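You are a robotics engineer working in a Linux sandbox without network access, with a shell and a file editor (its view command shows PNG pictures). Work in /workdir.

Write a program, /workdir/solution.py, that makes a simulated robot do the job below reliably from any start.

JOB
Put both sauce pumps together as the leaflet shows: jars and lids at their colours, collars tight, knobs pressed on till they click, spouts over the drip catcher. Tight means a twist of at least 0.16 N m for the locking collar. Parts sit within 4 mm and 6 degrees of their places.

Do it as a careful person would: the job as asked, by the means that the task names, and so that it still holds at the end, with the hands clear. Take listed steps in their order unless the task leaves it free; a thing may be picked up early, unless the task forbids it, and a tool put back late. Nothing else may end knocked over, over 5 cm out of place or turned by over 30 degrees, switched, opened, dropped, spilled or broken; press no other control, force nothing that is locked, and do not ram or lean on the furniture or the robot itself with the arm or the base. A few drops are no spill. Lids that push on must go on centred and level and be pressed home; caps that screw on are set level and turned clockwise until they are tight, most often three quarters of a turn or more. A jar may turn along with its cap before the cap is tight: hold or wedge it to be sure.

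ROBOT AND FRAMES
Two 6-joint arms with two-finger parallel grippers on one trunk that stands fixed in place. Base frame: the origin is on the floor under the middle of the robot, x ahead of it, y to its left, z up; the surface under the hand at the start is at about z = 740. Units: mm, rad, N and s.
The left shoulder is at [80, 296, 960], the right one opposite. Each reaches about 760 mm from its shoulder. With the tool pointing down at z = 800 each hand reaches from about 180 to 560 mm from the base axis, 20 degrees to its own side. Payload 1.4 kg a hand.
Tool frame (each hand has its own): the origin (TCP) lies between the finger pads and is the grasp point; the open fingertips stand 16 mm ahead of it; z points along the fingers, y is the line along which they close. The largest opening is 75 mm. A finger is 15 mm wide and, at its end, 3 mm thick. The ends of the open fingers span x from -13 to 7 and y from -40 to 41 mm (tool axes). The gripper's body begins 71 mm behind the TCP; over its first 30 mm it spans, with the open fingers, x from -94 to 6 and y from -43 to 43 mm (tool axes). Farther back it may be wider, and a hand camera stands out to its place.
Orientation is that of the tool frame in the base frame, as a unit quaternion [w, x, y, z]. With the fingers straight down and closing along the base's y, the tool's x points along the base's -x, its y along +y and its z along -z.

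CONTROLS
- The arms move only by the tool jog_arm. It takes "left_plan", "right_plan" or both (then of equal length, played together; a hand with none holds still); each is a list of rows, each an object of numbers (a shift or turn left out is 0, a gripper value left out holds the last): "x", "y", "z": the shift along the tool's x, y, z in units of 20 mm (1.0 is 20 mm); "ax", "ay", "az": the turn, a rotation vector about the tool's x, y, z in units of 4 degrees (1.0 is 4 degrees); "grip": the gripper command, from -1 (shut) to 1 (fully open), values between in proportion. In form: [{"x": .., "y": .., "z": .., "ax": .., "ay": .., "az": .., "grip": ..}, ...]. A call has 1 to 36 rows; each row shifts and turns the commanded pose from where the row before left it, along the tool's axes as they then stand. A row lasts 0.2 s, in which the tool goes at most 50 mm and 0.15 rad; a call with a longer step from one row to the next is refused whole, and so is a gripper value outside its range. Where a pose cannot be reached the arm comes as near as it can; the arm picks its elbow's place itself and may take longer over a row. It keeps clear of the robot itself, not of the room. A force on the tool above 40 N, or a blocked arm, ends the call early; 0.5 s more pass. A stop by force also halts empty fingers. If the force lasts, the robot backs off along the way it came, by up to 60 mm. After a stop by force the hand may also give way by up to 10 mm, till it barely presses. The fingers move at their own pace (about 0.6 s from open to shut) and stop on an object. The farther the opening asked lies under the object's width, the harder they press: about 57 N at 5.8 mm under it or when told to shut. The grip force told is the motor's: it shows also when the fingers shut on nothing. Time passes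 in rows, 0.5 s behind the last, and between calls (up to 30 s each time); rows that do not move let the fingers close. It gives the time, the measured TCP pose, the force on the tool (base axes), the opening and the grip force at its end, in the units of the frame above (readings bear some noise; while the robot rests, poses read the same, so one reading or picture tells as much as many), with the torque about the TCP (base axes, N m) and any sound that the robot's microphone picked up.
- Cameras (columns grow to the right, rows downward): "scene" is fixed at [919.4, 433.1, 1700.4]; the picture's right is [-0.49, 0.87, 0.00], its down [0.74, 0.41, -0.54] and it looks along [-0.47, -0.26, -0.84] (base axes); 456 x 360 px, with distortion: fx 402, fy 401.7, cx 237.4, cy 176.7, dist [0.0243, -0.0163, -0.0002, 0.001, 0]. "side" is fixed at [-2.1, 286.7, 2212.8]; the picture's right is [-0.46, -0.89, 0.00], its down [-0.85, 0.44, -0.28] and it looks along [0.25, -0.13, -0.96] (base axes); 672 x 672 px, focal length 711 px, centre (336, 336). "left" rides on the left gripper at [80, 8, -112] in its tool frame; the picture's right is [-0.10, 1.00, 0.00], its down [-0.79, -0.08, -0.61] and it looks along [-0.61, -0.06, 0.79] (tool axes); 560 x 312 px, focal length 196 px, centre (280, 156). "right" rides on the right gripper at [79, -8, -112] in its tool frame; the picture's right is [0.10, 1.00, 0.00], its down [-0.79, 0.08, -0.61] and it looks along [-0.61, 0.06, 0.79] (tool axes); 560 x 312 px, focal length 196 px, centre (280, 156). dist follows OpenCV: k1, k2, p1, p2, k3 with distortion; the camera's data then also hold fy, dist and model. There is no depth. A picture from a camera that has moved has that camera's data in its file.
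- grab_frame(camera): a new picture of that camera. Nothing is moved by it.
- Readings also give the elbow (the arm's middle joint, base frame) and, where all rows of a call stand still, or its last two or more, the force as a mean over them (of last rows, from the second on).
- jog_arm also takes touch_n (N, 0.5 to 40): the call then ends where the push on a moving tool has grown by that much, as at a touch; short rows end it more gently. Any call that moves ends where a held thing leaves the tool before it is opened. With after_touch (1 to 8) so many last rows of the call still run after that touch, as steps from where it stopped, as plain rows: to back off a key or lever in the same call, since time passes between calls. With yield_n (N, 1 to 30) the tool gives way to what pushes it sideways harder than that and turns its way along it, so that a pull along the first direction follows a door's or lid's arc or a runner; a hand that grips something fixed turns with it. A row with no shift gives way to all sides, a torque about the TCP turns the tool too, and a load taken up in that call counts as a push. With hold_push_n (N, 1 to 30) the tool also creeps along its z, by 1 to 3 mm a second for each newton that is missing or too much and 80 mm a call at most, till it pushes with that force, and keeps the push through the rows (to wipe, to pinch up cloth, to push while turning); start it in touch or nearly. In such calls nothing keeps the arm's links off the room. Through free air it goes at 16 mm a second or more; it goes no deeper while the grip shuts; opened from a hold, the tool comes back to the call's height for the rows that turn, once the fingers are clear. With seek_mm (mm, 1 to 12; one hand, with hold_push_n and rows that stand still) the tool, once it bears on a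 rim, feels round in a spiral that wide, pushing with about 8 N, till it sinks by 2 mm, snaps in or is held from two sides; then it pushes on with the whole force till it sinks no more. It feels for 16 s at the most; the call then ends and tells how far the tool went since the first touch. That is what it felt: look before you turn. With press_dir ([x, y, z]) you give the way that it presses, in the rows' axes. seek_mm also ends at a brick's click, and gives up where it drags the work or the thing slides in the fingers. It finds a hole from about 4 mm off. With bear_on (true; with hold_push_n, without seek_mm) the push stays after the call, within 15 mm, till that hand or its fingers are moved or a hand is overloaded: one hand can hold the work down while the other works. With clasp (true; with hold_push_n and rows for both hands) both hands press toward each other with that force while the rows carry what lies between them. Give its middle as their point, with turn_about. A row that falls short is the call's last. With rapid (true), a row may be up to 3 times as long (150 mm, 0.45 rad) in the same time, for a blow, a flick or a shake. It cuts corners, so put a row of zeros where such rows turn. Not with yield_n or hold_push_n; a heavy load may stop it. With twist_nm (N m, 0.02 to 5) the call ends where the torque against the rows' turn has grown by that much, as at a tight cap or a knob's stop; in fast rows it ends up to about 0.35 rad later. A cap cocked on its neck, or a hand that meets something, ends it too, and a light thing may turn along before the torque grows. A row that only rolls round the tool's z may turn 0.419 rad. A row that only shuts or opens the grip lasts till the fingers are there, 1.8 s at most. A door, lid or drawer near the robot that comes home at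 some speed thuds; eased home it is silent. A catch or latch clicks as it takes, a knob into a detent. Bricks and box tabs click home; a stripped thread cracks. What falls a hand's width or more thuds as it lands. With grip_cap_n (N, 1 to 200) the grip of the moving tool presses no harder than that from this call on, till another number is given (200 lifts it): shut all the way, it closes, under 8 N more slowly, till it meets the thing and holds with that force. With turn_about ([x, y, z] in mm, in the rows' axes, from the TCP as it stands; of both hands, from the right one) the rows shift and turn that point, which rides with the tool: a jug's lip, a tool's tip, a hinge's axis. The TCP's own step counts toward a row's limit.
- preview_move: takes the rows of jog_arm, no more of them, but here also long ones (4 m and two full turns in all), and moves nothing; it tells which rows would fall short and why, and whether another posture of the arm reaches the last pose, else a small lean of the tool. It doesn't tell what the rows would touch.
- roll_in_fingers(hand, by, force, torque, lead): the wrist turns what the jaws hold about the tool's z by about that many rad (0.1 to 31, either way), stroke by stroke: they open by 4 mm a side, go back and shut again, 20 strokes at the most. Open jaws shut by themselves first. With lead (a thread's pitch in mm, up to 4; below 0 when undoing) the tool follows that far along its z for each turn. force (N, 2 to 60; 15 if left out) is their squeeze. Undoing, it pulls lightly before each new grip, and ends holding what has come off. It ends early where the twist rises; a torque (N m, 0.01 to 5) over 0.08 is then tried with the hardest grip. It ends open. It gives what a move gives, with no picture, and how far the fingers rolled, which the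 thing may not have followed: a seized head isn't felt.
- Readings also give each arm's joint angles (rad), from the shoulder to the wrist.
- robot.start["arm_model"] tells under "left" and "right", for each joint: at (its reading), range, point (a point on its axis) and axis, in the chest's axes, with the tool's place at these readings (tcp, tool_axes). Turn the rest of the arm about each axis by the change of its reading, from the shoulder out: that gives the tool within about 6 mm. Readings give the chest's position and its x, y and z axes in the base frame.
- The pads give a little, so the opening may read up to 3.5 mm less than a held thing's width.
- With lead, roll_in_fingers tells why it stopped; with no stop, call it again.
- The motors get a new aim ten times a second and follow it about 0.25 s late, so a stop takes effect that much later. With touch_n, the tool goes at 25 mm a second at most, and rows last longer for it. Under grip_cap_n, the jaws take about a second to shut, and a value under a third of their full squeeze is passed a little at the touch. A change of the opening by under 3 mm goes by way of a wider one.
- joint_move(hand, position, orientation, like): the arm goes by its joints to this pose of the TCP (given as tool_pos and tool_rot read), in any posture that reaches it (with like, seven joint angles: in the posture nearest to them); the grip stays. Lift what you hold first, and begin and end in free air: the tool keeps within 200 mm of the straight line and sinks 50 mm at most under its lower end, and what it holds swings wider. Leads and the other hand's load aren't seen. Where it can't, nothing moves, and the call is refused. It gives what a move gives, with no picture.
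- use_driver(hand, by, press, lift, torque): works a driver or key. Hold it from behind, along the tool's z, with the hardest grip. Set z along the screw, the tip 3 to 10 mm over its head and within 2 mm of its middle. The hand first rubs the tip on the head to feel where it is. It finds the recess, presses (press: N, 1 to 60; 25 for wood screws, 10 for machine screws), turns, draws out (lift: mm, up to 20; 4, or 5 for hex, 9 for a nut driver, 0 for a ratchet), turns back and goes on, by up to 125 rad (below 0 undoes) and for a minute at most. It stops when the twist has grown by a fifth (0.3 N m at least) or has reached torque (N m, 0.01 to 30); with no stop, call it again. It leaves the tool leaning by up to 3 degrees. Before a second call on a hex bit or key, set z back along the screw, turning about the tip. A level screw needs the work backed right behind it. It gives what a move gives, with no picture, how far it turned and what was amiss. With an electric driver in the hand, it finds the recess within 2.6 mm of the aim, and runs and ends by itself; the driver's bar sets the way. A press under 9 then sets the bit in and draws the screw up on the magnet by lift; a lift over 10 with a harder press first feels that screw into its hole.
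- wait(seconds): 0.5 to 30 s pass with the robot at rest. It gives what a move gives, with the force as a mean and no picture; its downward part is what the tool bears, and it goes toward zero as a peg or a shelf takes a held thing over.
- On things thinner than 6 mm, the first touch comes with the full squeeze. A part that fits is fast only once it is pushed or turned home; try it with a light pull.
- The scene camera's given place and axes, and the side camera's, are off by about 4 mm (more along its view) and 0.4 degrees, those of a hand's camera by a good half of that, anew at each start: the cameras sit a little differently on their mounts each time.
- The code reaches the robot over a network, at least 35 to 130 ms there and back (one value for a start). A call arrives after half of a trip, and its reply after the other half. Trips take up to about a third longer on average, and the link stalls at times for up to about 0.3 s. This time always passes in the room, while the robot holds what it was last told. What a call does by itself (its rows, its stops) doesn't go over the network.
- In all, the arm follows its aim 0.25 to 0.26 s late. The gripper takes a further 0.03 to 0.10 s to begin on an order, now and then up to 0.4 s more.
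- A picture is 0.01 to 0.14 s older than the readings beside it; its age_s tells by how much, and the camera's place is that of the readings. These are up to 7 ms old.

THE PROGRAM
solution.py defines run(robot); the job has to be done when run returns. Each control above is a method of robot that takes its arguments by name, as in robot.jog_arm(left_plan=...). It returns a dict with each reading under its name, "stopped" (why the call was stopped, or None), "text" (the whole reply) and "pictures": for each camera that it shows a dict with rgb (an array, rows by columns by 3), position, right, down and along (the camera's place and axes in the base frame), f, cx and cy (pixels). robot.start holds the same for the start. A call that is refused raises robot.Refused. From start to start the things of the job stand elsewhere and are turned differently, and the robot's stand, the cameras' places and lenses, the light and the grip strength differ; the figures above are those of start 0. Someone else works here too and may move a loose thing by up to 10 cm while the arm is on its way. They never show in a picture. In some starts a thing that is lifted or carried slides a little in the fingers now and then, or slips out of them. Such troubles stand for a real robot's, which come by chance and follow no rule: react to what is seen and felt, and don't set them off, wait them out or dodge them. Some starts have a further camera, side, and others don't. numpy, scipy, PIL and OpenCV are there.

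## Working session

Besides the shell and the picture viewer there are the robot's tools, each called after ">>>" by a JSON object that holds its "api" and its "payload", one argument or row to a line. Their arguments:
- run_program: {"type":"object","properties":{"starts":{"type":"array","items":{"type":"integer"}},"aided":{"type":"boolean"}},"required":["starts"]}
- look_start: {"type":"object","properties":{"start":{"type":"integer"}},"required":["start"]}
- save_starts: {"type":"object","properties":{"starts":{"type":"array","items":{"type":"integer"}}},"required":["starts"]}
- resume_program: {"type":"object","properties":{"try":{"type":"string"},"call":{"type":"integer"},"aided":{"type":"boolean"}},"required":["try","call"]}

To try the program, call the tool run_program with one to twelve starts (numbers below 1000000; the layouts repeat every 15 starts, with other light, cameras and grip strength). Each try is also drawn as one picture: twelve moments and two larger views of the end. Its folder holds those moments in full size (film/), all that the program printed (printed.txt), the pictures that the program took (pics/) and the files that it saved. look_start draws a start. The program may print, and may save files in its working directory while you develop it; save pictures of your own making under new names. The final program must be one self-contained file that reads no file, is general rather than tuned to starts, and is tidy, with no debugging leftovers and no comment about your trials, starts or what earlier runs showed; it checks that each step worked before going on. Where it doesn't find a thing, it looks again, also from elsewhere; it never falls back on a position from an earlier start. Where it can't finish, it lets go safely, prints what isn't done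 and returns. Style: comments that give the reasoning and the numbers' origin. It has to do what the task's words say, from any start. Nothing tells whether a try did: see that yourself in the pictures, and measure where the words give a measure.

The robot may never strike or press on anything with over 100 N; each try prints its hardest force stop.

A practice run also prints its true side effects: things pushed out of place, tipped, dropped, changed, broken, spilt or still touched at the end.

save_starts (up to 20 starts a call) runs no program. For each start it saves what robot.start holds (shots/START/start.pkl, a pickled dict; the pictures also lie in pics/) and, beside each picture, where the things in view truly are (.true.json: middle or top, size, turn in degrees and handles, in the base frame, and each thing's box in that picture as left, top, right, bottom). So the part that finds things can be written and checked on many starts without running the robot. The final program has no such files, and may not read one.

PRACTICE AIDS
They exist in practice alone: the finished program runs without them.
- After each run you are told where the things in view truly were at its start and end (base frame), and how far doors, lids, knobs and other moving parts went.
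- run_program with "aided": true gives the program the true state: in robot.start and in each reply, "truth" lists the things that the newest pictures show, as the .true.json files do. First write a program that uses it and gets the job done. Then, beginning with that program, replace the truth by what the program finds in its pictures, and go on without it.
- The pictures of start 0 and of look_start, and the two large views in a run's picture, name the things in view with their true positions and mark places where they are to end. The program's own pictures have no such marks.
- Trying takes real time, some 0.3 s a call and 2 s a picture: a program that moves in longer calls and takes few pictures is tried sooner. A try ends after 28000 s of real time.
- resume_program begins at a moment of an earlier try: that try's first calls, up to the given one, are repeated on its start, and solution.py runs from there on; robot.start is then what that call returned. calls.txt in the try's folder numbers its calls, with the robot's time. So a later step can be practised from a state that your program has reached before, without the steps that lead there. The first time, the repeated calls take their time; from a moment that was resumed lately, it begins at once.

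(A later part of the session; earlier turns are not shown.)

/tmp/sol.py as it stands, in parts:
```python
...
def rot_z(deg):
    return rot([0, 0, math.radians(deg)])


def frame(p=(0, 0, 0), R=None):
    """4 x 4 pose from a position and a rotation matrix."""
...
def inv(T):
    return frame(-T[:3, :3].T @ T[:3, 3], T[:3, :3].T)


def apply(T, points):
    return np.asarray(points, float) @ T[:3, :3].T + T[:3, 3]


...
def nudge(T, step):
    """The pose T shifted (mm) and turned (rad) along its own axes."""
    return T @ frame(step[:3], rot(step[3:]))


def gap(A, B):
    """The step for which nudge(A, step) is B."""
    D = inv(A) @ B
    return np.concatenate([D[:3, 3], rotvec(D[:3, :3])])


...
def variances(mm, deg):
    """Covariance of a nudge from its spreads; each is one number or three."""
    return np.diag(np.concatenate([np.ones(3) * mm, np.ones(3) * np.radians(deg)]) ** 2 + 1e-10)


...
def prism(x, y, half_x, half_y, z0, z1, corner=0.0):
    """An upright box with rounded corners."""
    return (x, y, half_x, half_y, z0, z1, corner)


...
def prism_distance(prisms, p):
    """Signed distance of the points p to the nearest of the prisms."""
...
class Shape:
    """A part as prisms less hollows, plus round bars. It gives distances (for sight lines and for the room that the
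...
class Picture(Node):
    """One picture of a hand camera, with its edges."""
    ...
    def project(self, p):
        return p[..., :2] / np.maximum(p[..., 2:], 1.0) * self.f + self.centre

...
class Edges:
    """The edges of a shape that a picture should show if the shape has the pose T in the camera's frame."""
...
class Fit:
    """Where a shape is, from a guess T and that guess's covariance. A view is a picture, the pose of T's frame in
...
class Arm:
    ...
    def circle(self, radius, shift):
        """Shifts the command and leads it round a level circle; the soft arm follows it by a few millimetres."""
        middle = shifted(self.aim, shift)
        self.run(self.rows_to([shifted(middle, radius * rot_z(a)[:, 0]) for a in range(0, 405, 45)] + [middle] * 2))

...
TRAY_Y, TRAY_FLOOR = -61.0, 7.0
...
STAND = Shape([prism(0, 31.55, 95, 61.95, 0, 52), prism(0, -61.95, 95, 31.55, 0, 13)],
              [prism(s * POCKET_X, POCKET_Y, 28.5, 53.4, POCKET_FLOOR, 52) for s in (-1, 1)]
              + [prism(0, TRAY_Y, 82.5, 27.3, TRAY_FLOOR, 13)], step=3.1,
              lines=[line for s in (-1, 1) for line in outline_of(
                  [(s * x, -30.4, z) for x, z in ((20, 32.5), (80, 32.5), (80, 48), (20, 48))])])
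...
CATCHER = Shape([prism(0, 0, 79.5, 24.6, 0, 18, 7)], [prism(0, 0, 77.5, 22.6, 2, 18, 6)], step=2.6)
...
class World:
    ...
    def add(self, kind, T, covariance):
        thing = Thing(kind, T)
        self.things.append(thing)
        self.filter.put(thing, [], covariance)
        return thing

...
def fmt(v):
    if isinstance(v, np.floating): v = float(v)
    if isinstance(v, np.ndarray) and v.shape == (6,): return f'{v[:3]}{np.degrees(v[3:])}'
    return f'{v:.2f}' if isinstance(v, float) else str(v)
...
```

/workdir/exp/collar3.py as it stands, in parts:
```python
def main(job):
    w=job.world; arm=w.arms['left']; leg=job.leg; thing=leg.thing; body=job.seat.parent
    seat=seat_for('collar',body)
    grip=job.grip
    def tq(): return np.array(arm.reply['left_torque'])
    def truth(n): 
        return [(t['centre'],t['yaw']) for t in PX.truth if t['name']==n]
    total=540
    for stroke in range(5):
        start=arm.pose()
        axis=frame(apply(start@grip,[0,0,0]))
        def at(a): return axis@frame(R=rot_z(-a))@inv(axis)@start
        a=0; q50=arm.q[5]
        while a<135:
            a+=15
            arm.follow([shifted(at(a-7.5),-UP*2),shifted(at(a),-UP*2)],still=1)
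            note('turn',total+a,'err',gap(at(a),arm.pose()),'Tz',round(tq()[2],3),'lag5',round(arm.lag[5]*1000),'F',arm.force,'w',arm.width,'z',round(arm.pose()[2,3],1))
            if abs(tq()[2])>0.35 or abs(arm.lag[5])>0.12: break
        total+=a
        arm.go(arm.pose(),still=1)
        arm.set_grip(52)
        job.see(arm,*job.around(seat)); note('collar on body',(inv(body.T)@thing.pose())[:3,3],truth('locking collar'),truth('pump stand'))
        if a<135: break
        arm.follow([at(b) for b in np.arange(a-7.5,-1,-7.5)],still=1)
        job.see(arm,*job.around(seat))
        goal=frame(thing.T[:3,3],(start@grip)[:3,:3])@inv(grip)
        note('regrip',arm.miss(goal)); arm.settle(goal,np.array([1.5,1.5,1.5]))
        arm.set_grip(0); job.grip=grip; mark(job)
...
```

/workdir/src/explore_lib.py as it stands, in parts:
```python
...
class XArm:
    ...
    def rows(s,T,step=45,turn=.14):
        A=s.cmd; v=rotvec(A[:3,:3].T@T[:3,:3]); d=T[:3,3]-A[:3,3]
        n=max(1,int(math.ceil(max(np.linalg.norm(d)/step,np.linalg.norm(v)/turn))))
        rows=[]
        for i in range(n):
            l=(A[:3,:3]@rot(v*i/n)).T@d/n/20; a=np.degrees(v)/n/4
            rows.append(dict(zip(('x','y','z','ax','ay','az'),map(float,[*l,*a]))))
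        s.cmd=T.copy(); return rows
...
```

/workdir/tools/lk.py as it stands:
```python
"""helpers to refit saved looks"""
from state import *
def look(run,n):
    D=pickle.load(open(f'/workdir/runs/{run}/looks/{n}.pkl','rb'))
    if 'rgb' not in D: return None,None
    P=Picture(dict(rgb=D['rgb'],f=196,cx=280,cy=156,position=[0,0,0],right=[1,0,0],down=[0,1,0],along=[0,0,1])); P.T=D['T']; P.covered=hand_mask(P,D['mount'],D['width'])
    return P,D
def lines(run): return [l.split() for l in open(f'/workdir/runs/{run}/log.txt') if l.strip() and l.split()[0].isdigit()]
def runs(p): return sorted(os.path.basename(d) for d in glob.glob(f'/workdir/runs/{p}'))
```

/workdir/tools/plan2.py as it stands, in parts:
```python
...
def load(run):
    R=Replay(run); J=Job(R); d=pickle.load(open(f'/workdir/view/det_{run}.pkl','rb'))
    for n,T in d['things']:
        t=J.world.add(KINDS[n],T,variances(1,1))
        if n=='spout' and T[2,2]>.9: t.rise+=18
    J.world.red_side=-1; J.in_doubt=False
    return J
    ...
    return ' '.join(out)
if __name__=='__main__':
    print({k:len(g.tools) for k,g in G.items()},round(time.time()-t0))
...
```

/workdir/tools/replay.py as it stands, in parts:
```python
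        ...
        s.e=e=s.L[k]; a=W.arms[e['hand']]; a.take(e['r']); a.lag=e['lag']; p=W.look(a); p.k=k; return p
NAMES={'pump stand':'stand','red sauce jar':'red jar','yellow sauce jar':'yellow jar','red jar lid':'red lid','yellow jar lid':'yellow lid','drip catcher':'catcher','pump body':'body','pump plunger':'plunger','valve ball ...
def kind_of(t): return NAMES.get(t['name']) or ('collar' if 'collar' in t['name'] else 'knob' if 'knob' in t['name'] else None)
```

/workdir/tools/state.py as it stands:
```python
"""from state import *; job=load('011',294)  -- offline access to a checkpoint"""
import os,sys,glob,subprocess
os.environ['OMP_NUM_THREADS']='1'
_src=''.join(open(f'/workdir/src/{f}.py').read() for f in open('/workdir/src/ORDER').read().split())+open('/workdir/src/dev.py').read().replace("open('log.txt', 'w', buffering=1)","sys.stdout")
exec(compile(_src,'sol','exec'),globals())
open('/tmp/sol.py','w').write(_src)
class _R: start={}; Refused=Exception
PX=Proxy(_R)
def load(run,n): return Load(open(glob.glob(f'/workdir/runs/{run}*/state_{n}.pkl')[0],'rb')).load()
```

View /workdir/view/b.png

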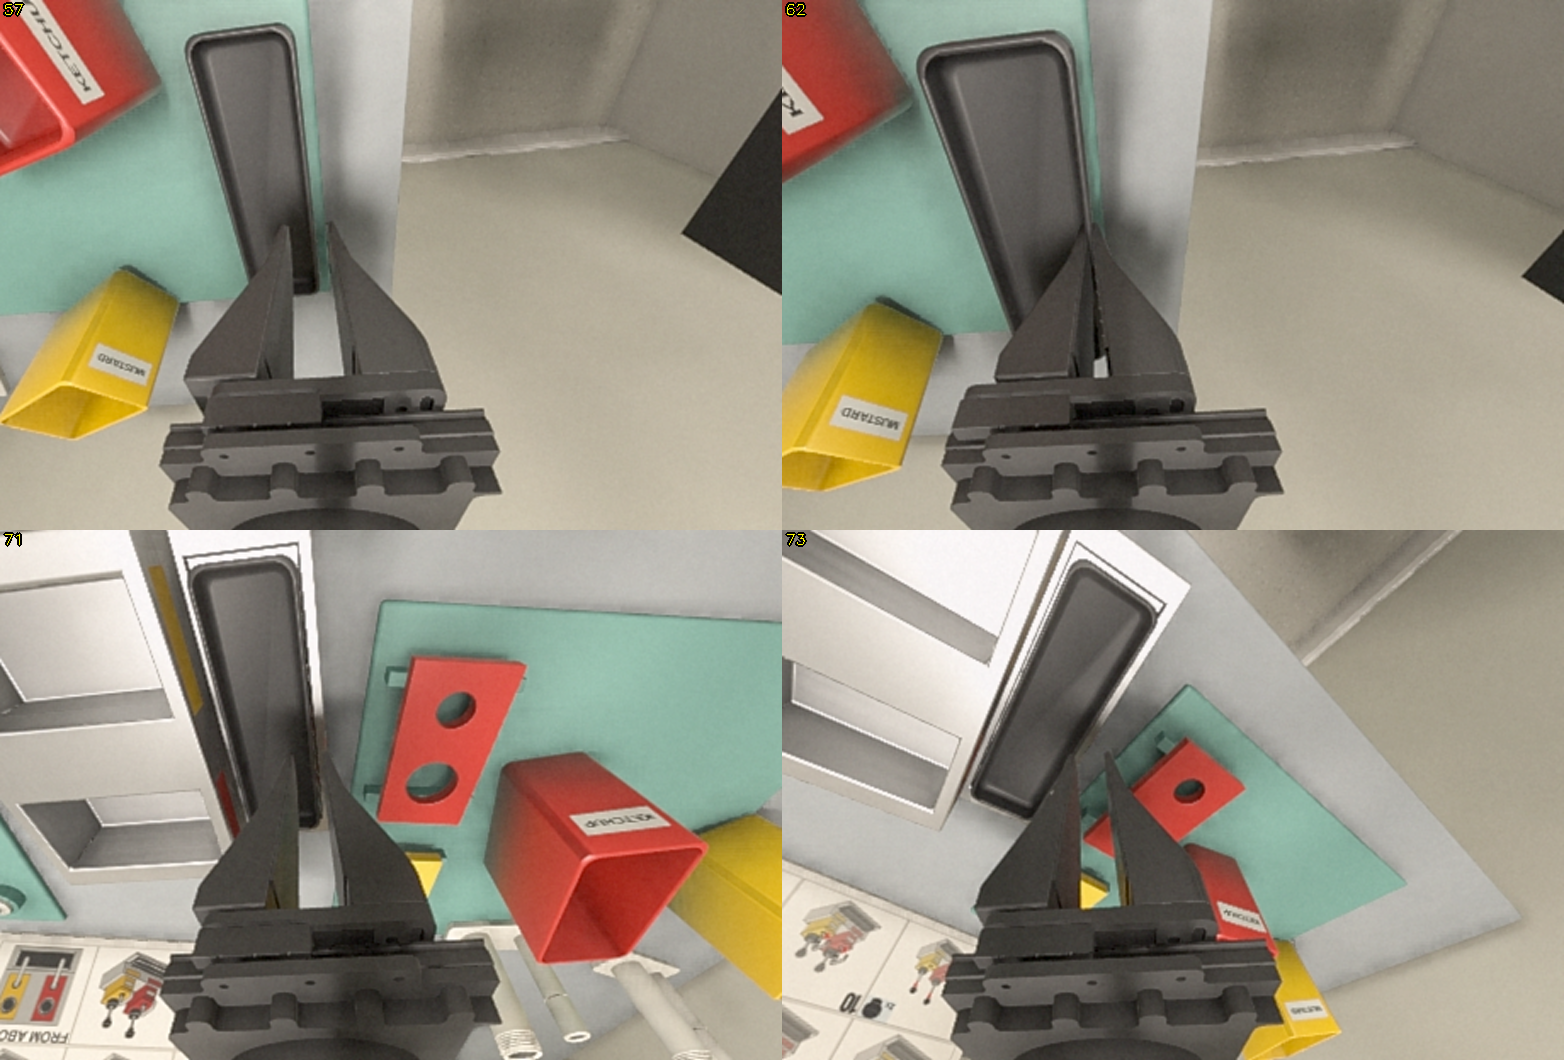

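View /workdir/view/a.png

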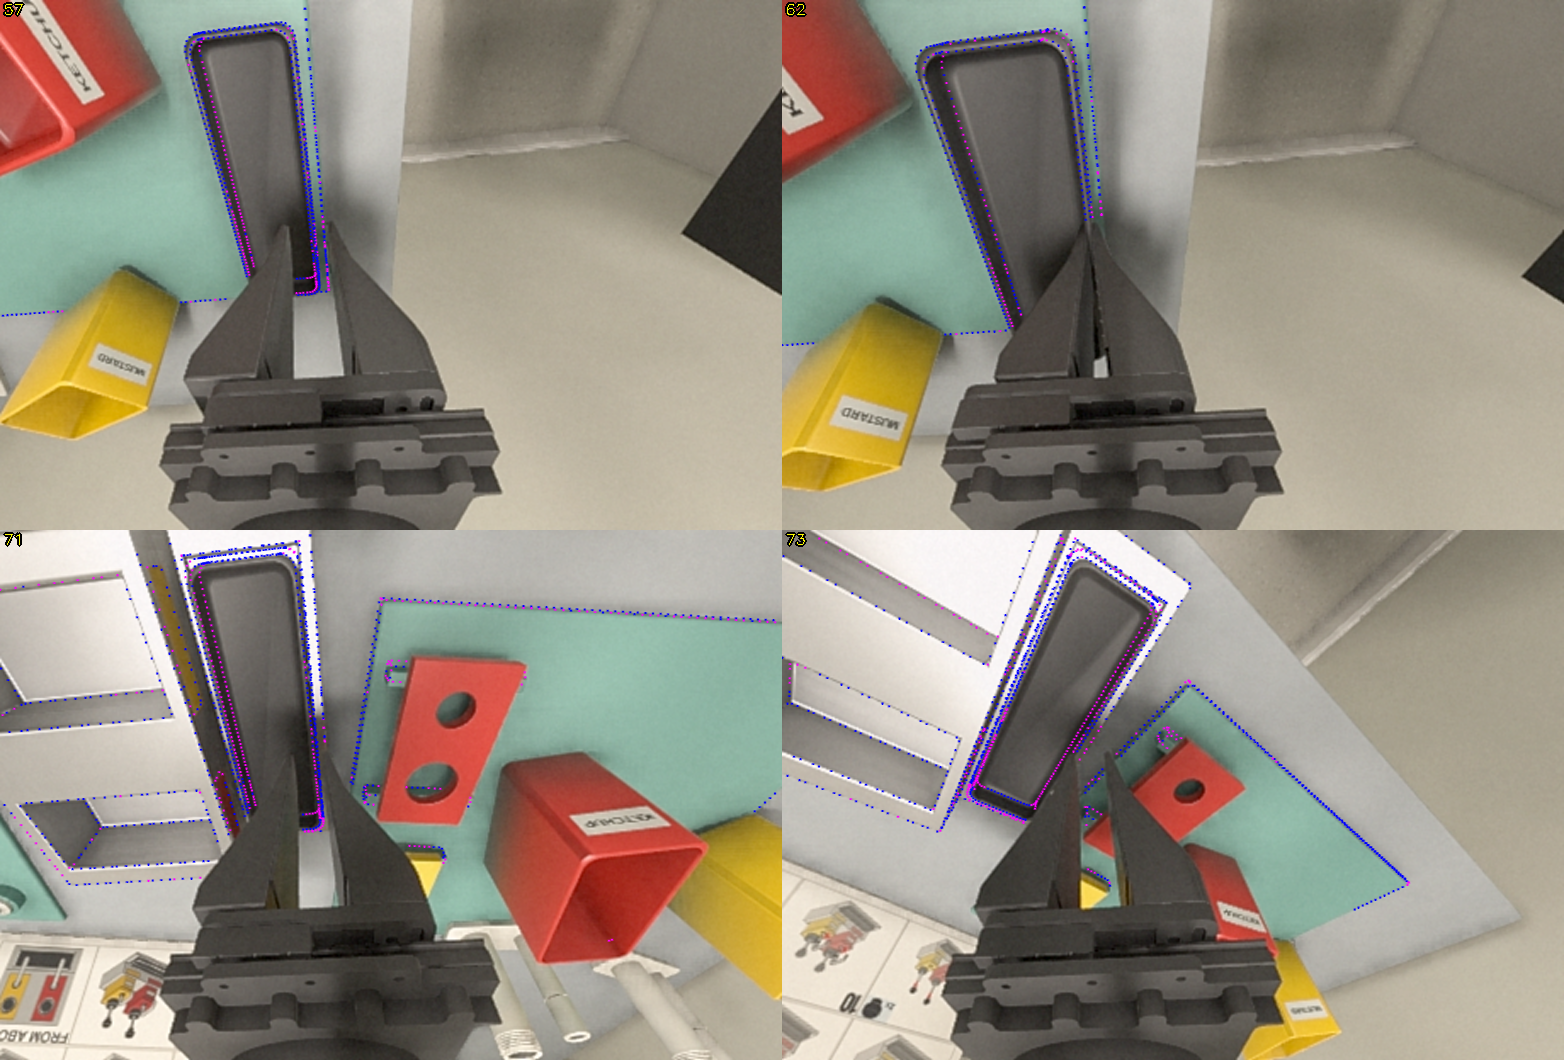

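```bash
cd /workdir/tools; cat > t1.py <<'EOF'
from lk import *
import copy
def blobs(P,size,cap):
    rgb=cv2.morphologyEx(P.rgb,cv2.MORPH_CLOSE,cv2.getStructuringElement(cv2.MORPH_ELLIPSE,(size,size))) if size else P.rgb
    if cap: rgb=np.minimum(rgb,np.uint8(min(255,cap*np.percentile(P.rgb.max(2)[~P.covered],55))))
    Q=Picture(dict(rgb=rgb,f=196,cx=280,cy=156,position=[0,0,0],right=[1,0,0],down=[0,1,0],along=[0,0,1])); Q.T=P.T; Q.covered=P.covered; return Q
def model(hx,hy,h,r,inner):
    s=Shape([prism(0,0,hx,hy,0,h,r)],[prism(0,0,hx-2,hy-2,2,h,r-1)],step=2.6)
    if not inner: s.rows=Shape([prism(0,0,hx,hy,0,h,r)],step=2.0).rows
    return s
cases=[]
for run in runs('02[45]_*'):
    part=None;seen=0
    for l in lines(run):
        if l[2]=='LEG': part=l[3]
        if l[2]=='SITS' and part=='catcher':
            P,D=look(run,int(l[0]))
            if P is None: continue
            S=[T for k,T,h,_ in D['things'] if k=='stand'][0]; T0=S@frame((0,TRAY_Y,TRAY_FLOOR))
            tr={t['name']:t for t in D['truth'] or []}
            if 'drip catcher' in tr and 'pump stand' in tr:
                a,b=tr['drip catcher'],tr['pump stand']; t=rot_z(-b['yaw'])@np.subtract(a['centre'],b['centre'])+[0,61,10]
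                cases.append((run,l[0],P,S,T0,t,a['tilt']))
print(len(cases))
if __name__=='__main__':
  for name,size,cap,m in [('old',0,0,CATCHER),('outer',0,0,model(79.5,24.6,18,7,0)),('close5',5,0,model(79.5,24.6,18,7,0)),('close7',7,0,model(79.5,24.6,18,7,0)),('close7 inner',7,0,CATCHER),('close7cap',7,0.9,model(79.5,24.6,18,7,0)),('close9cap',9,0.9,model(79.5,24.6,18,7,0))]:
    E=[];sc=[]
    for run,n,P,S,T0,t,tilt in cases:
        f=Fit([(blobs(P,size,cap),np.eye(4),[(STAND,S)])],m,T0,variances([2.5,2.5,3],1.5)); g=gap(T0,f.T)
        if abs(t[0])+abs(t[1])<30: E.append([*(g[:3]-t),*np.degrees(g[3:])]); sc.append(f.score)
    E=np.array(E); print(name,len(E),'mean',E.mean(0),'sd',E.std(0),'zmax',E[:,2].max().round(1),'score',np.round([min(sc),np.mean(sc)],2)*100)
EOF
python3 t1.py
```

```text
26
old 26 mean [-0.4 -1.3  2.5 -0.5  0.2  0. ] sd [1.6 1.9 2.9 1.2 0.7 0.5] zmax 8.0 score [43. 58.]
outer 26 mean [ 0.5 -1.4  2.6  0.2  0.1  0. ] sd [2.2 1.9 4.2 1.4 1.1 0.3] zmax 8.8 score [70. 82.]
close5 26 mean [ 0.1 -1.   1.5  0.3 -0.2 -0. ] sd [1.4 1.4 3.4 1.5 1.2 0.7] zmax 7.8 score [55. 76.]
close7 26 mean [-0.2 -1.3  2.8  0.1 -0.1  0. ] sd [1.2 1.1 2.6 2.  1.3 0.6] zmax 8.4 score [51. 77.]
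close7 inner 26 mean [ 0.1 -1.2  1.3 -0.   0.2  0. ] sd [2.1 2.2 4.2 1.2 0.9 0.5] zmax 7.6 score [29. 42.]
close7cap 26 mean [ 0.4 -0.4  0.8 -0.4 -0.3 -0.2] sd [1.4 1.5 3.6 1.6 1.3 0.8] zmax 7.7 score [40. 65.]
close9cap 26 mean [ 0.4 -0.3  1.5 -0.3 -0.5 -0.2] sd [1.4 1.4 3.3 1.3 1.  0.8] zmax 8.7 score [36. 61.]
```

```bash
cd /workdir/tools; cat > t2.py <<'EOF'
from t1 import *
m=model(79.5,24.6,18,7,0); ims=[]
for run,n,P,S,T0,t,tilt in cases:
    Q=blobs(P,7,0.9)
    f=Fit([(Q,np.eye(4),[(STAND,S)])],m,T0,variances([2.5,2.5,3],1.5)); g=gap(T0,f.T)
    print(run,n,round(f.score,2),fmt(g),'true',t,tilt)
    if len(ims)<8 and run[:3]=='025' and abs(g[2]-t[2])>3:
        c=P.project(apply(T0,[(0,0,9)]))[0].round(); s=2
        row=[]
        for X in (P,Q):
            im=cv2.resize(cv2.getRectSubPix(X.rgb,(190,190),tuple(c)),None,fx=s,fy=s,interpolation=cv2.INTER_CUBIC); im=(255*(im/255.)**.7).astype(np.uint8)
            if X is Q:
              for e,col in ((Edges(P,m,T0@frame(t),[(STAND,S)]),(0,255,0)),(f.seen[0][0],(255,0,0))):
                for u,v in (e.uv-c+94.5+.5)*s-.5: cv2.circle(im,(int(u*4),int(v*4)),1,col,-1,cv2.LINE_AA,2)
            row.append(im)
        ims.append(np.hstack(row))
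while len(ims)<6: ims.append(ims[0]*0)
cv2.imwrite('/workdir/view/a.png',np.vstack([np.hstack(ims[k:k+2]) for k in (0,2,4)])[...,::-1])
EOF
python3 t2.py
```

```text
26
024_start0 136 0.65 [2.6 1.2 5.9][-0.4 -1.6 -0.5] true [0.8 0.8 0. ] 0
024_start1 121 0.67 [ 1.   2.  -2.7][-0.5 -3.1 -1.2] true [0.8 1.7 0. ] 0
024_start2 68 0.61 [-1.1  2.   0.7][ 0.5 -0.6 -0.3] true [-0.2 -0.1  0. ] 0
024_start3 150 0.66 [-0.1  1.7 -0.1][ 1.2  0.4 -1.2] true [-1.  1.  0.] 0
024_start5 72 0.73 [2.8 2.2 2.4][ 0.4 -0.5 -0.7] true [1.2 0.9 0. ] 0
024_start7 70 0.67 [ 0.1 -0.1 -2.5][-0.3 -1.  -1.1] true [-0.1 -0.   0. ] 0
025_start10 96 0.61 [ 0.1  0.9 -7.4][-1.2 -0.3  0.5] true [-0.1  1.   0. ] 0
025_start10 98 0.51 [ 1.6 -3.3  4. ][ 1.7 -0.8 -0.7] true [-0.1  1.   0. ] 0
025_start10 133 0.4 [-2.1  0.8  3.7][0.5 1.4 2.4] true [-0.1  2.   0. ] 0
025_start10 135 0.67 [-1.   0.6 -2.2][-0.1  0.2 -0.8] true [-0.1  2.   0. ] 0
025_start10 218 0.57 [1.8 1.8 4. ][ 0.6 -0.3 -0.1] true [1.9 0.9 0. ] 0
025_start10 220 0.56 [ 2.   1.1 -0.4][-2.5  0.4  0.6] true [1.9 0.9 0. ] 0
025_start10 243 0.47 [-1.3 -2.1  7.7][1.3 0.5 0.2] true [-0.1  2.   0. ] 0
025_start10 245 0.78 [-0.8  2.4  2.1][-2.3 -1.7  0.5] true [-0.1  2.   0. ] 0
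025_start10 271 0.61 [5.9 1.6 5.3][-0.6  1.1  0.3] true [0.9 1.9 0. ] 0
025_start11 91 0.5 [-0.6  2.1 -3.4][-1.   2.1 -0.7] true [-0.  2.  0.] 0
025_start12 92 0.6 [-2.3  1.7  2.6][-0.   0.5  0.2] true [-1.5  0.   0. ] 0
025_start13 181 0.77 [-4.4 -3.7  4.1][ 0.7 -1.9  0.4] true [-4.6 -2.5  6. ] 0
025_start13 183 0.85 [-3.7 -3.2  1.3][ 0.2 -3.   0.4] true [-4.6 -2.5  6. ] 0
025_start14 95 0.67 [ 2.  -0.4  0.5][-0.5 -1.5  0.8] true [0.6 1.2 0. ] 0
025_start4 71 0.71 [-1.2 -2.4  5.7][ 1.1  0.7 -0.1] true [-0.6 -0.5  0. ] 0
025_start4 73 0.77 [-1.3 -0.5 -1.4][ 0.4  1.1 -0.3] true [-0.6 -0.5  0. ] 0
025_start8 76 0.66 [2.4 2.1 0.2][-0.1  1.  -0.7] true [0.9 1.9 0. ] 0
025_start8 78 0.84 [ 1.9  1.9 -2.3][-3.2 -1.  -0.3] true [0.9 1.9 0. ] 0
025_start9 72 0.57 [2.8 1.  0.9][ 1.   0.9 -1.1] true [1. 1. 0.] 0
025_start9 74 0.69 [ 2.9 -1.5  3.4][-5.9 -0.2 -0.2] true [1. 1. 0.] 0
```

View /workdir/view/a.png

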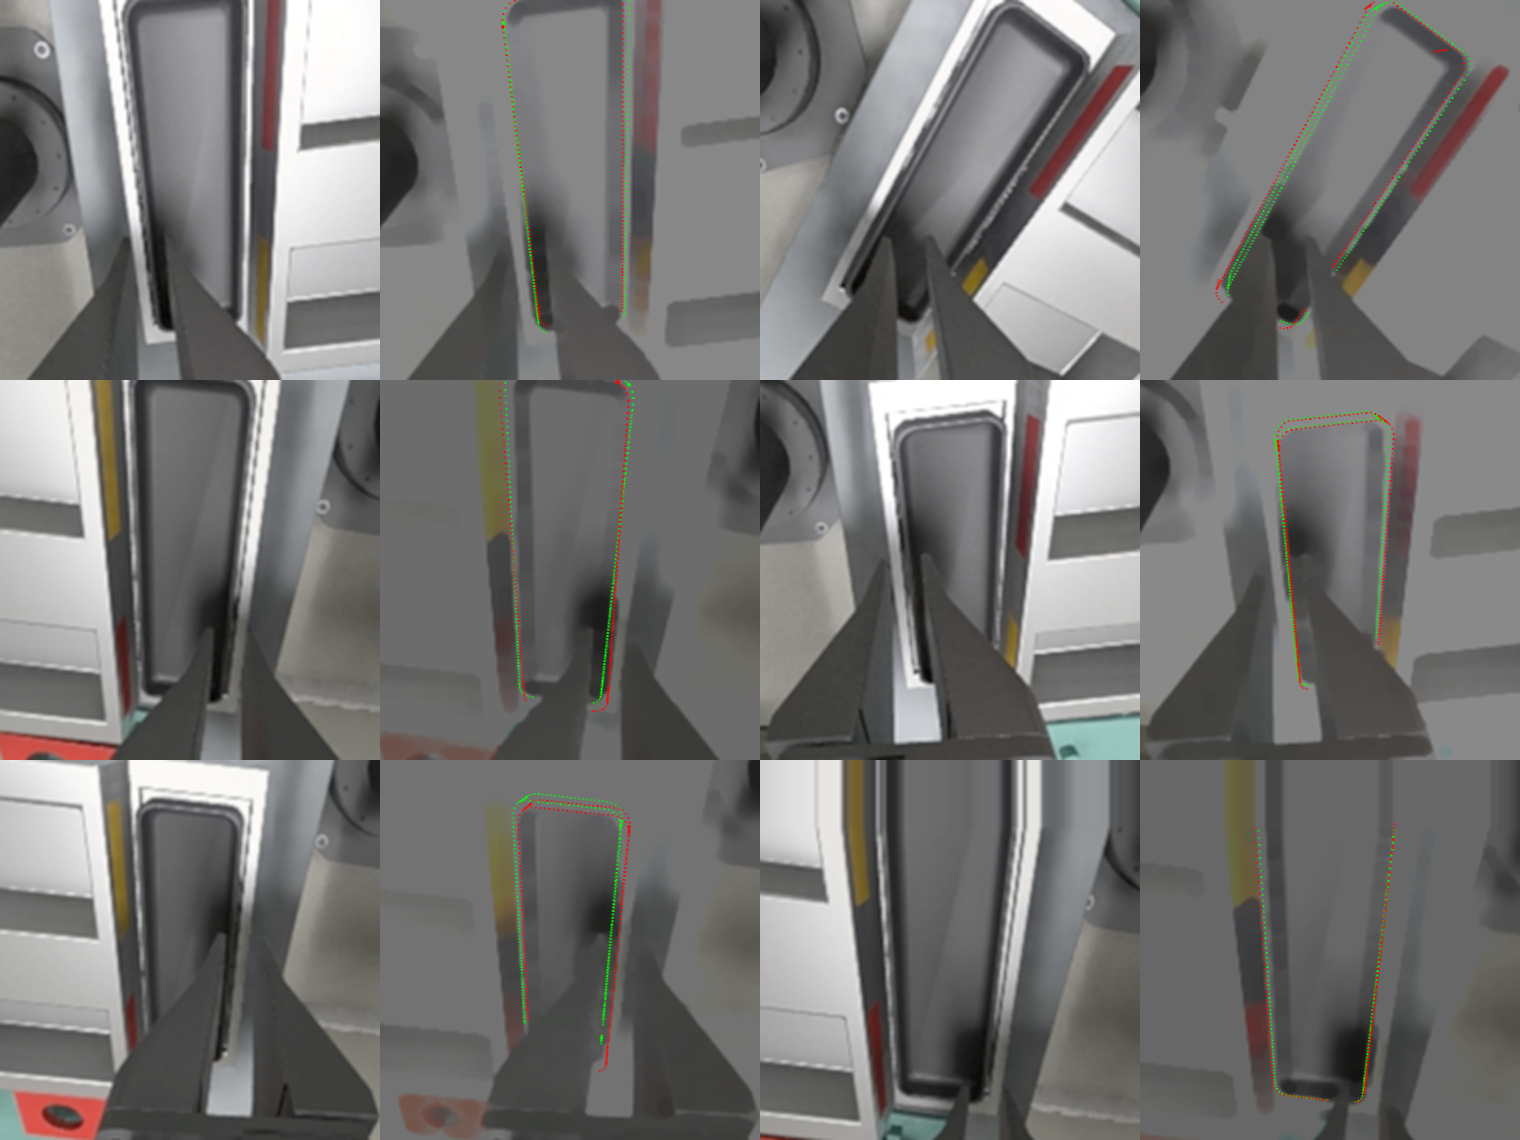

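```bash
cd /workdir/tools; for r in ../runs/02[45]_*; do awk -v r=$(basename $r) '$3=="LEG"{p=$4} p=="catcher" && ($3=="sank"||$3=="circled"||$3=="over"||($3=="in"&&$4=="hand")||$3=="SITS"){print r,$0}' $r/log.txt; done | sed 's/  */ /g' | cut -c5-90 | grep -v 'sank -3' | head -120 | paste - - | column -t -s$'\t'; python3 - <<'EOF'
from lk import *
P,D=look('025_start4',71); print([t for t in D['truth'] if 'catcher' in t['name']])
EOF
```

```text
[{'name': 'drip catcher', 'centre': [410.0, 144.0, 756.0], 'size': [160.0, 50.0, 18.0], 'yaw': -172.0, 'tilt': 0, 'foot_top_z': [747.0, 765.0]}]bash: column: command not found
```

```bash
cd /workdir/tools; for r in ../runs/02[45]_*; do awk -v r=$(basename $r) '$3=="LEG"{p=$4} p=="catcher" && ($3=="sank"||$3=="circled"||($3=="in"&&$4=="hand")){print r,$0}' $r/log.txt; done | sed 's/  */ /g; s/\[[^]]*\]$//' | cut -c5-70 | grep -v 'sank -3' | head -120 | paste - - ; python3 - <<'EOF'
from lk import *
seen={}
for run in runs('025_*'):
  for f in glob.glob(f'/workdir/runs/{run}/looks/*.pkl')[:40]:
    for t in pickle.load(open(f,'rb'))['truth'] or []: seen.setdefault(t['name'].rstrip('12 '),set()).add(tuple(t['size']))
for k,v in seen.items(): print(k,sorted(v)[:3])
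EOF
```

```text
start0 126 219 in hand [1.1 0.3 1. ]	start0 133 232 sank -4 [-0.6 -0.6 7. ] 
start1 92 159 in hand [-1.1 0.3 -0.8]	start1 110 185 in hand [0.5 0.2 2.1]
start1 116 195 circled [-1.2 1.3 8.5] 	start1 117 198 circled [ 0.3 -2.3 5.7] 
start1 118 199 sank -4 [ 0.3 -2. 6.6] 	start2 59 104 in hand [ 0.4 -0.1 0.4]
start2 65 113 sank -4 [ 0.7 -0.3 4.7] 	start3 139 230 in hand [-1.5 0.1 -1.6]
start3 147 246 sank -4 [-0.6 0.9 7.1] 	start5 61 108 in hand [-0.3 -0. 1.5]
start5 69 119 sank -4 [ 0.2 -1.1 6.8] 	start7 60 111 in hand [-0.6 -0.2 1.3]
start7 67 124 sank -4 [-0.5 1.6 6.1] 	start10 87 134 in hand [-0. 0. 2.7]
start10 93 143 sank -4 [-0.5 0.3 5.7] 	start10 108 161 in hand [-0.2 0.2 -2.7]
start10 114 171 circled [0.5 0.8 9.4] 	start10 115 174 circled [-0.2 -0.1 9.3] 
start10 116 176 circled [ 0.6 -4.3 7.2] 	start10 122 185 circled [-0.4 -0.2 8.9] 
start10 123 188 circled [0.6 1.1 8.7] 	start10 124 190 circled [ 0.3 -0. 8.5] 
start10 130 197 sank -4 [-0.5 0.2 6.4] 	start10 144 216 in hand [ 0.6 0.8 -1.5]
start10 150 224 circled [-0.2 0.3 7.8] 	start10 151 226 circled [0.4 0.7 8. ] 
start10 152 229 circled [ 0. -0.4 7.7] 	start10 159 239 circled [-1.2 1.1 7.1] 
start10 160 242 circled [-1.1 1. 6.9] 	start10 161 243 sank -4 [-0.6 1.3 8.4] 
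start10 162 246 circled [-0.5 1.4 8.4] 	start10 163 248 circled [-1.2 0.8 8.4] 
start10 164 251 circled [-0.8 1.2 8. ] 	start10 169 259 circled [0.1 0.7 7.5] 
start10 170 261 circled [0.2 0.8 7.3] 	start10 171 264 circled [-0.3 -0.2 7.1] 
start10 179 275 circled [-2.1 3.2 7.2] 	start10 180 278 circled [-0.6 4.2 7.1] 
start10 181 280 circled [-0.8 3.4 7. ] 	start10 189 292 circled [ 0.8 -2.4 8.6] 
start10 190 294 circled [ 1. -2.4 8.5] 	start10 191 297 circled [ 1.2 -2.3 8.2] 
start10 208 317 in hand [-0.2 0.1 0.6]	start10 215 326 sank -4 [-0.9 -0.7 6.5] 
start10 233 348 in hand [ 0.2 -0.1 -1.2]	start10 239 357 sank -4 [0.5 0. 8. ] 
start10 240 359 circled [-0.9 1.2 7.8] 	start10 262 393 in hand [-0.7 0. -2.1]
start10 268 398 sank -4 [-0. 0.1 6.3] 	start11 80 128 in hand [ 0.8 -0.3 -1.3]
start11 88 139 sank -4 [ 1.4 -1. 6.9] 	start12 82 136 in hand [-0.1 -0.2 -1.4]
start12 89 145 sank -4 [-0.1 -0. 4.8] 	start13 49 94 in hand [-0.3 0.2 0.5]
start13 170 289 in hand [ 0.6 -0.5 -8.9]	start13 178 298 sank -4 [0.5 0.2 3.9] 
start14 85 148 in hand [-0.7 -0.2 0.5]	start14 92 162 sank -4 [ 0.1 -2.6 6.5] 
start4 62 106 in hand [-0.2 -0.2 2.1]	start4 68 114 sank -4 [0.5 0.8 4.9] 
start8 63 106 in hand [0.1 0.1 3. ]	start8 70 117 circled [-0.1 5.2 7.5] 
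start8 71 120 circled [0.2 2. 8.2] 	start8 72 123 circled [ 0.5 -3.3 6.9] 
start8 73 124 sank -4 [ 0.7 -2.5 5.8] 	start9 62 103 in hand [-0.1 0.1 2.2]
start9 68 113 circled [-0.5 0.4 6.2] 	start9 69 114 sank -4 [-0.5 0.5 7.3] 
pump stand [(190.0, 187.0, 52.0)]
drip catcher [(160.0, 50.0, 18.0)]
red sauce jar [(54.0, 104.0, 85.0)]
pump body [(46.0, 96.0, 104.0)]
red jar lid [(56.0, 106.0, 9.0)]
valve ball [(14.0, 14.0, 14.0)]
pump spring [(21.0, 21.0, 45.0)]
pump plunger [(21.0, 21.0, 89.0)]
pump spout [(18.0, 80.0, 68.0)]
yellow sauce jar [(54.0, 104.0, 85.0)]
yellow jar lid [(56.0, 106.0, 9.0)]
locking collar [(41.0, 41.0, 19.0)]
```

```bash
cd /workdir/tools; cat > t2.py <<'EOF'
from t1 import *
def model2(hx,hy,r,wall,inner):
    s=Shape([prism(0,0,hx,hy,0,18,r)],[prism(0,0,hx-wall,hy-wall,2,18,r-1)],step=2.6)
    if inner<2:
        inside=(np.abs(s.rows[:,0])<hx-1)&(np.abs(s.rows[:,1])<hy-1)&(s.rows[:,6]==0)&(prism_distance(s.solid*[1,1,1,1,0,2,1]-[0,0,0,0,50,0,0],s.rows[:,:3])<-1)
        s.rows=s.rows[~(inside&((s.rows[:,2]<17)|(inner==0)))&((s.rows[:,6]==0)|(s.rows[:,6]==r))]
    return s
held=[]
for run in runs('02[45]_*'):
    part=None;first=True
    L=lines(run)
    for l in L:
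        if l[2]=='LEG': part=l[3]
        if l[2]=='in' and part=='catcher' and first:
            first=False
            P,D=look(run,int(l[0]))
            if P is None: continue
            T=[T for k,T,h,_ in D['things'] if k=='catcher'][0]
            v=np.array([float(x) for x in ' '.join(l[4:]).replace('[',' ').replace(']',' ').split()]); v[3:]=np.radians(v[3:])
            tool=inv(D['mount']); heldT=inv(tool)@T; grip=inv(heldT)@inv(nudge(np.eye(4),v)); held.append((P,tool@inv(grip)))
for name,m in [('old',CATCHER)]+[(f'{hy} {r} {wall} {i}',model2(80,hy,r,wall,i)) for hy,r,wall,i in ((25,7,2,2),(25,7,2,1),(25,7,2,0),(25.3,7,2,1),(25.3,7,2,0))]:
    E=[];sc=[]
    for run,n,P,S,T0,t,tilt in cases:
        f=Fit([(P,np.eye(4),[(STAND,S)])],m,T0,variances([2.5,2.5,3],1.5)); g=gap(T0,f.T); E.append([*(g[:3]-t),*np.degrees(g[3:])]); sc.append(f.score)
    E=np.array(E); print(name,'seat mean',E.mean(0),'sd',E.std(0),'score',np.round([min(sc),np.mean(sc)],2)*100)
    E=[];sc=[]
    for P,T0 in held:
        f=Fit([(P,np.eye(4),[])],m,T0,variances([1.5,.5,1.5],2)); g=gap(T0,f.T); E.append([*g[:3],*np.degrees(g[3:])]); sc.append(f.score)
    E=np.array(E); print('     hand mean',E.mean(0),'sd',E.std(0),'score',np.round([min(sc),np.mean(sc)],2)*100)
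EOF
python3 t2.py
```

```text
26
old seat mean [-0.4 -1.3  2.5 -0.5  0.2  0. ] sd [1.6 1.9 2.9 1.2 0.7 0.5] score [43. 58.]
     hand mean [-0.2 -0.5  0.8 -1.1  0.2  0.1] sd [0.8 0.4 1.5 1.7 0.9 0.4] score [47. 63.]
25 7 2 2 seat mean [-0.2 -1.4  2.1 -1.4  0.2  0.1] sd [1.3 2.1 2.7 1.4 0.8 0.4] score [43. 58.]
     hand mean [-0.1 -0.4 -0.6 -1.4  0.2  0. ] sd [1.1 0.4 1.6 1.5 0.7 0.4] score [49. 64.]
25 7 2 1 seat mean [ 0.2 -0.5  2.  -0.2  0.  -0.1] sd [1.2 1.8 2.7 1.  0.7 0.4] score [48. 64.]
     hand mean [-0.2 -0.  -1.   0.2 -0.  -0.1] sd [1.2 0.2 1.4 0.7 0.7 0.3] score [58. 72.]
25 7 2 0 seat mean [-0.1 -1.6  2.1  0.1  0.2  0.1] sd [1.5 1.7 2.7 0.8 1.1 0.4] score [61. 81.]
     hand mean [ 0.6  0.1 -1.7 -0.9 -0.1 -0.1] sd [1.5 0.5 1.  1.8 0.8 0.5] score [64. 83.]
25.3 7 2 1 seat mean [ 0.4 -0.8  2.1 -0.3  0.   0. ] sd [1.7 1.9 3.6 1.  0.9 0.3] score [49. 63.]
     hand mean [ 0.   0.  -1.9 -0.2 -0.1 -0.1] sd [1.3 0.2 1.4 0.8 0.8 0.4] score [52. 71.]
25.3 7 2 0 seat mean [-0.1 -1.5  1.1  0.1  0.2  0.1] sd [1.6 1.4 2.3 0.9 1.  0.3] score [64. 82.]
     hand mean [ 0.1 -0.1 -1.3  0.  -0.  -0.1] sd [1.2 0.3 1.6 1.2 0.7 0.5] score [57. 81.]
```

```bash
cd /workdir; cat exp/seek2.py; cut -c1-150 runs/027_start11/log.txt | grep -v fit | head -60
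```

```text
def main(job):
    w=job.world
    name,colour,parent=job.to_do()[0]
    seat=seat_for(name,parent,-1); thing=min([t for t in w.named(name) if not t.parent],key=lambda t:np.linalg.norm((t.T-parent.T@seat.local)[:2,3]))
    leg=job.planner.leg(thing,Place([thing.T],thing.rise),seat.place()); job.legs={leg.hand:leg}; arm=job.pick(leg)
    def tool(h,off=(0,0)): return shifted(seat.parent.T@seat.local@leg.last_turn,np.array([off[0],off[1],h]))@inv(thing.T)
    def foot(): return apply(thing.T@inv(leg.last_turn),UP*thing.shape.low[2])
    def miss(h=0): return arm.miss(tool(h),foot())
    def look(): job.allow_slide(thing,.4,.7); job.check_held(arm,*job.around(seat.parent))
    job.travel(arm,tool(seat.entry+15)); look()
    E=seat.entry; k=0
    rnd=np.random.default_rng(1)
    for k in range(21):
            off=rnd.uniform(1.5,3.2)*rot_z(rnd.uniform(0,360))[:2,0]
            arm.go(tool(E+5,off),pace=6)
            if k%3==0: look()
            arm.settle(tool(E+4,off),np.array([.9,.9,4]),foot(),tries=1)
            arm.go(tool(E-4,off),pace=3,touching=True)
            m=miss(E); out=[]
            for again in range(2):
                if miss(E)[2]<-3.2: break
                ang=np.arange(1,35)*32.
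                if k%3==0:
                    base=shifted(arm.command(arm.q+arm.usual.mean(0)),-6*UP+(off-miss(E)[:2]).tolist().__add__([0]))
                    arm.run(arm.rows_to([shifted(base,r*rot_z(t)[:,0]) for r,t in zip(np.linspace(4+3*again,9+3*again,34),ang)]+[base]))
                else:
                    lo,hi,d=(1.5,5,4) if k%3==1 else (3,7,7)
                    arm.follow([shifted(tool(E-d,off),r*rot_z(t)[:,0]) for r,t in zip(np.linspace(lo+2*again,hi+2*again,34),ang)]+[tool(E-d,off)],still=1,touching=True)
                out.append(f'{miss(E)}{arm.force}')
            note('TRY',k%3,off,m,'IN' if miss(E)[2]<-3.2 else 'no',*out)
            arm.go(shifted(arm.pose(),UP*(12-miss(E)[2])),pace=6,still=0)
main(job)
 269  380 change [-1.   0.4  0.1][-0. -0.  0.]
 270  382 at [ 1.  -0.1 -0.1]
 271  382 seen [0.5 0.2 0. ]
 271  382 settled [0.5 0.2 0. ]
 272  383 width 19.50 20.20 53.40
 274  384 in hand [0.3 0.  0.5][-0.1  0.3  0.3]
 282  408 TRY 0 [ 2.3 -0.7] [ 3.1 -1.5 -0.9] IN [ 6.3 -6.8 -0.4][ 6.1 -1.6  4.6] [  1.8  -1.4 -12.3][ 6.  -1.3  0.5]
 287  422 TRY 1 [ 1.7 -0.6] [-0.6 -0.7 -0.9] IN [ 3.  -1.6 -4.1][ 6.7 -0.9  1.2]
 293  442 TRY 2 [-1.8  0.9] [-0.7  0.5 -0.8] no [-1.3  0.  -0.7][3.9 0.1 2.8] [-0.2 -0.5 -0.7][ 5.  -0.2  2.3]
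 299  456 TRY 0 [-2.4  1.6] [-2.9  0.7 -0.9] IN [-0.7 -0.3 -9.7][ 4.6 -0.9  0.3]
 305  477 TRY 1 [2.4 0.4] [ 4.   0.9 -1.1] IN [ 1.7 -1.3 -1.1][ 5.7 -0.1  1.4] [ 1.8 -0.3 -3.2][ 5.6 -0.6  2.4]
 311  498 TRY 2 [-2.7 -0.7] [-2.4 -0.9 -1. ] IN [-2.3 -2.8 -0.9][ 3.2 -0.2  2.7] [-1.4 -1.1 -5.6][ 4.   0.4 -0.3]
 318  518 TRY 0 [ 0.5 -2. ] [ 0.5 -3.1 -1.3] IN [ 7.3 -3.4 -1.2][ 4.5 -0.4  3.4] [  2.3  -1.9 -10. ][ 6.6 -0.3  1.3]
 324  539 TRY 1 [-1.9  0.6] [-1.4  0.7 -1. ] no [-0.5 -1.8 -1.2][ 4.3 -0.1  0.7] [-1.2 -1.7 -1.2][4.6 0.7 0.9]
 330  560 TRY 2 [-1.4  1. ] [-1.   0.7 -0.8] no [ 0.6  0.9 -1. ][5.  0.5 2.9] [-0.4 -2.4 -1.1][ 4.4 -0.6  3.3]
 335  572 TRY 0 [-0.1  1.8] [-0.8  2.7 -1.4] IN [  1.2   0.2 -13.3][ 6.7 -1.2  0.1]
 341  594 TRY 1 [-0.5  2.7] [ 1.   2.8 -1.3] IN [-1.7  0.7 -1. ][ 6.8 -0.2  2.3] [ 0.1 -0.7 -3.8][4.6 0.3 0.3]
 345  606 TRY 2 [ 2.3 -0.3] [ 4.1 -0.6 -1.4] IN [ 2.6 -1.5 -6.4][5.4 0.2 0.2]
 350  618 TRY 0 [-0.5 -3.1] [-1.4 -6.6 -1.2] IN [  0.1  -3.9 -12.4][ 6.5 -0.5  0.8]
 355  631 TRY 1 [-0.4  2.4] [-0.1  1.9 -1.2] IN [-1.  -1.6 -7.6][ 4.5 -0.2 -0.5]
 361  652 TRY 2 [ 1.7 -0.3] [ 2.1 -1.1 -1.4] no [ 3.3 -1.6 -1.4][ 5.3 -0.6  3.1] [ 7.7 -1.  -1.4][ 4.5 -0.4  4.4]
 367  665 TRY 0 [1.8 1.6] [ 3.4  3.  -1.5] IN [  0.8  -0.7 -11.1][ 5.7 -0.9  0.9]
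 372  678 TRY 1 [ 0.4 -2.5] [-0.5 -2.7 -1.7] IN [-0.3 -3.5 -5.8][6.  0.5 0.6]
 378  699 TRY 2 [ 2.2 -1.3] [ 4.2 -1.6 -1.8] IN [ 4.2 -4.1 -1.5][4.5 0.7 2. ] [ 2.3 -4.  -6.5][ 5.6 -0.3  0.3]
 384  712 TRY 0 [-1.5 -0.3] [-2.2  0.1 -1.5] IN [  0.3  -0.9 -12.6][ 6.7 -1.  -0.1]
 389  726 TRY 1 [2.1 0.9] [ 2.2  1.  -1.7] IN [ 1.4 -1.5 -5.8][ 6.4 -0.8  0.3]
 394  739 TRY 2 [ 1.6 -2.1] [ 1.7 -2.1 -2.1] IN [ 1.4 -0.5 -9.6][ 4.5  0.3 -1. ]
 395  740 END cpu 15 MB 94
```

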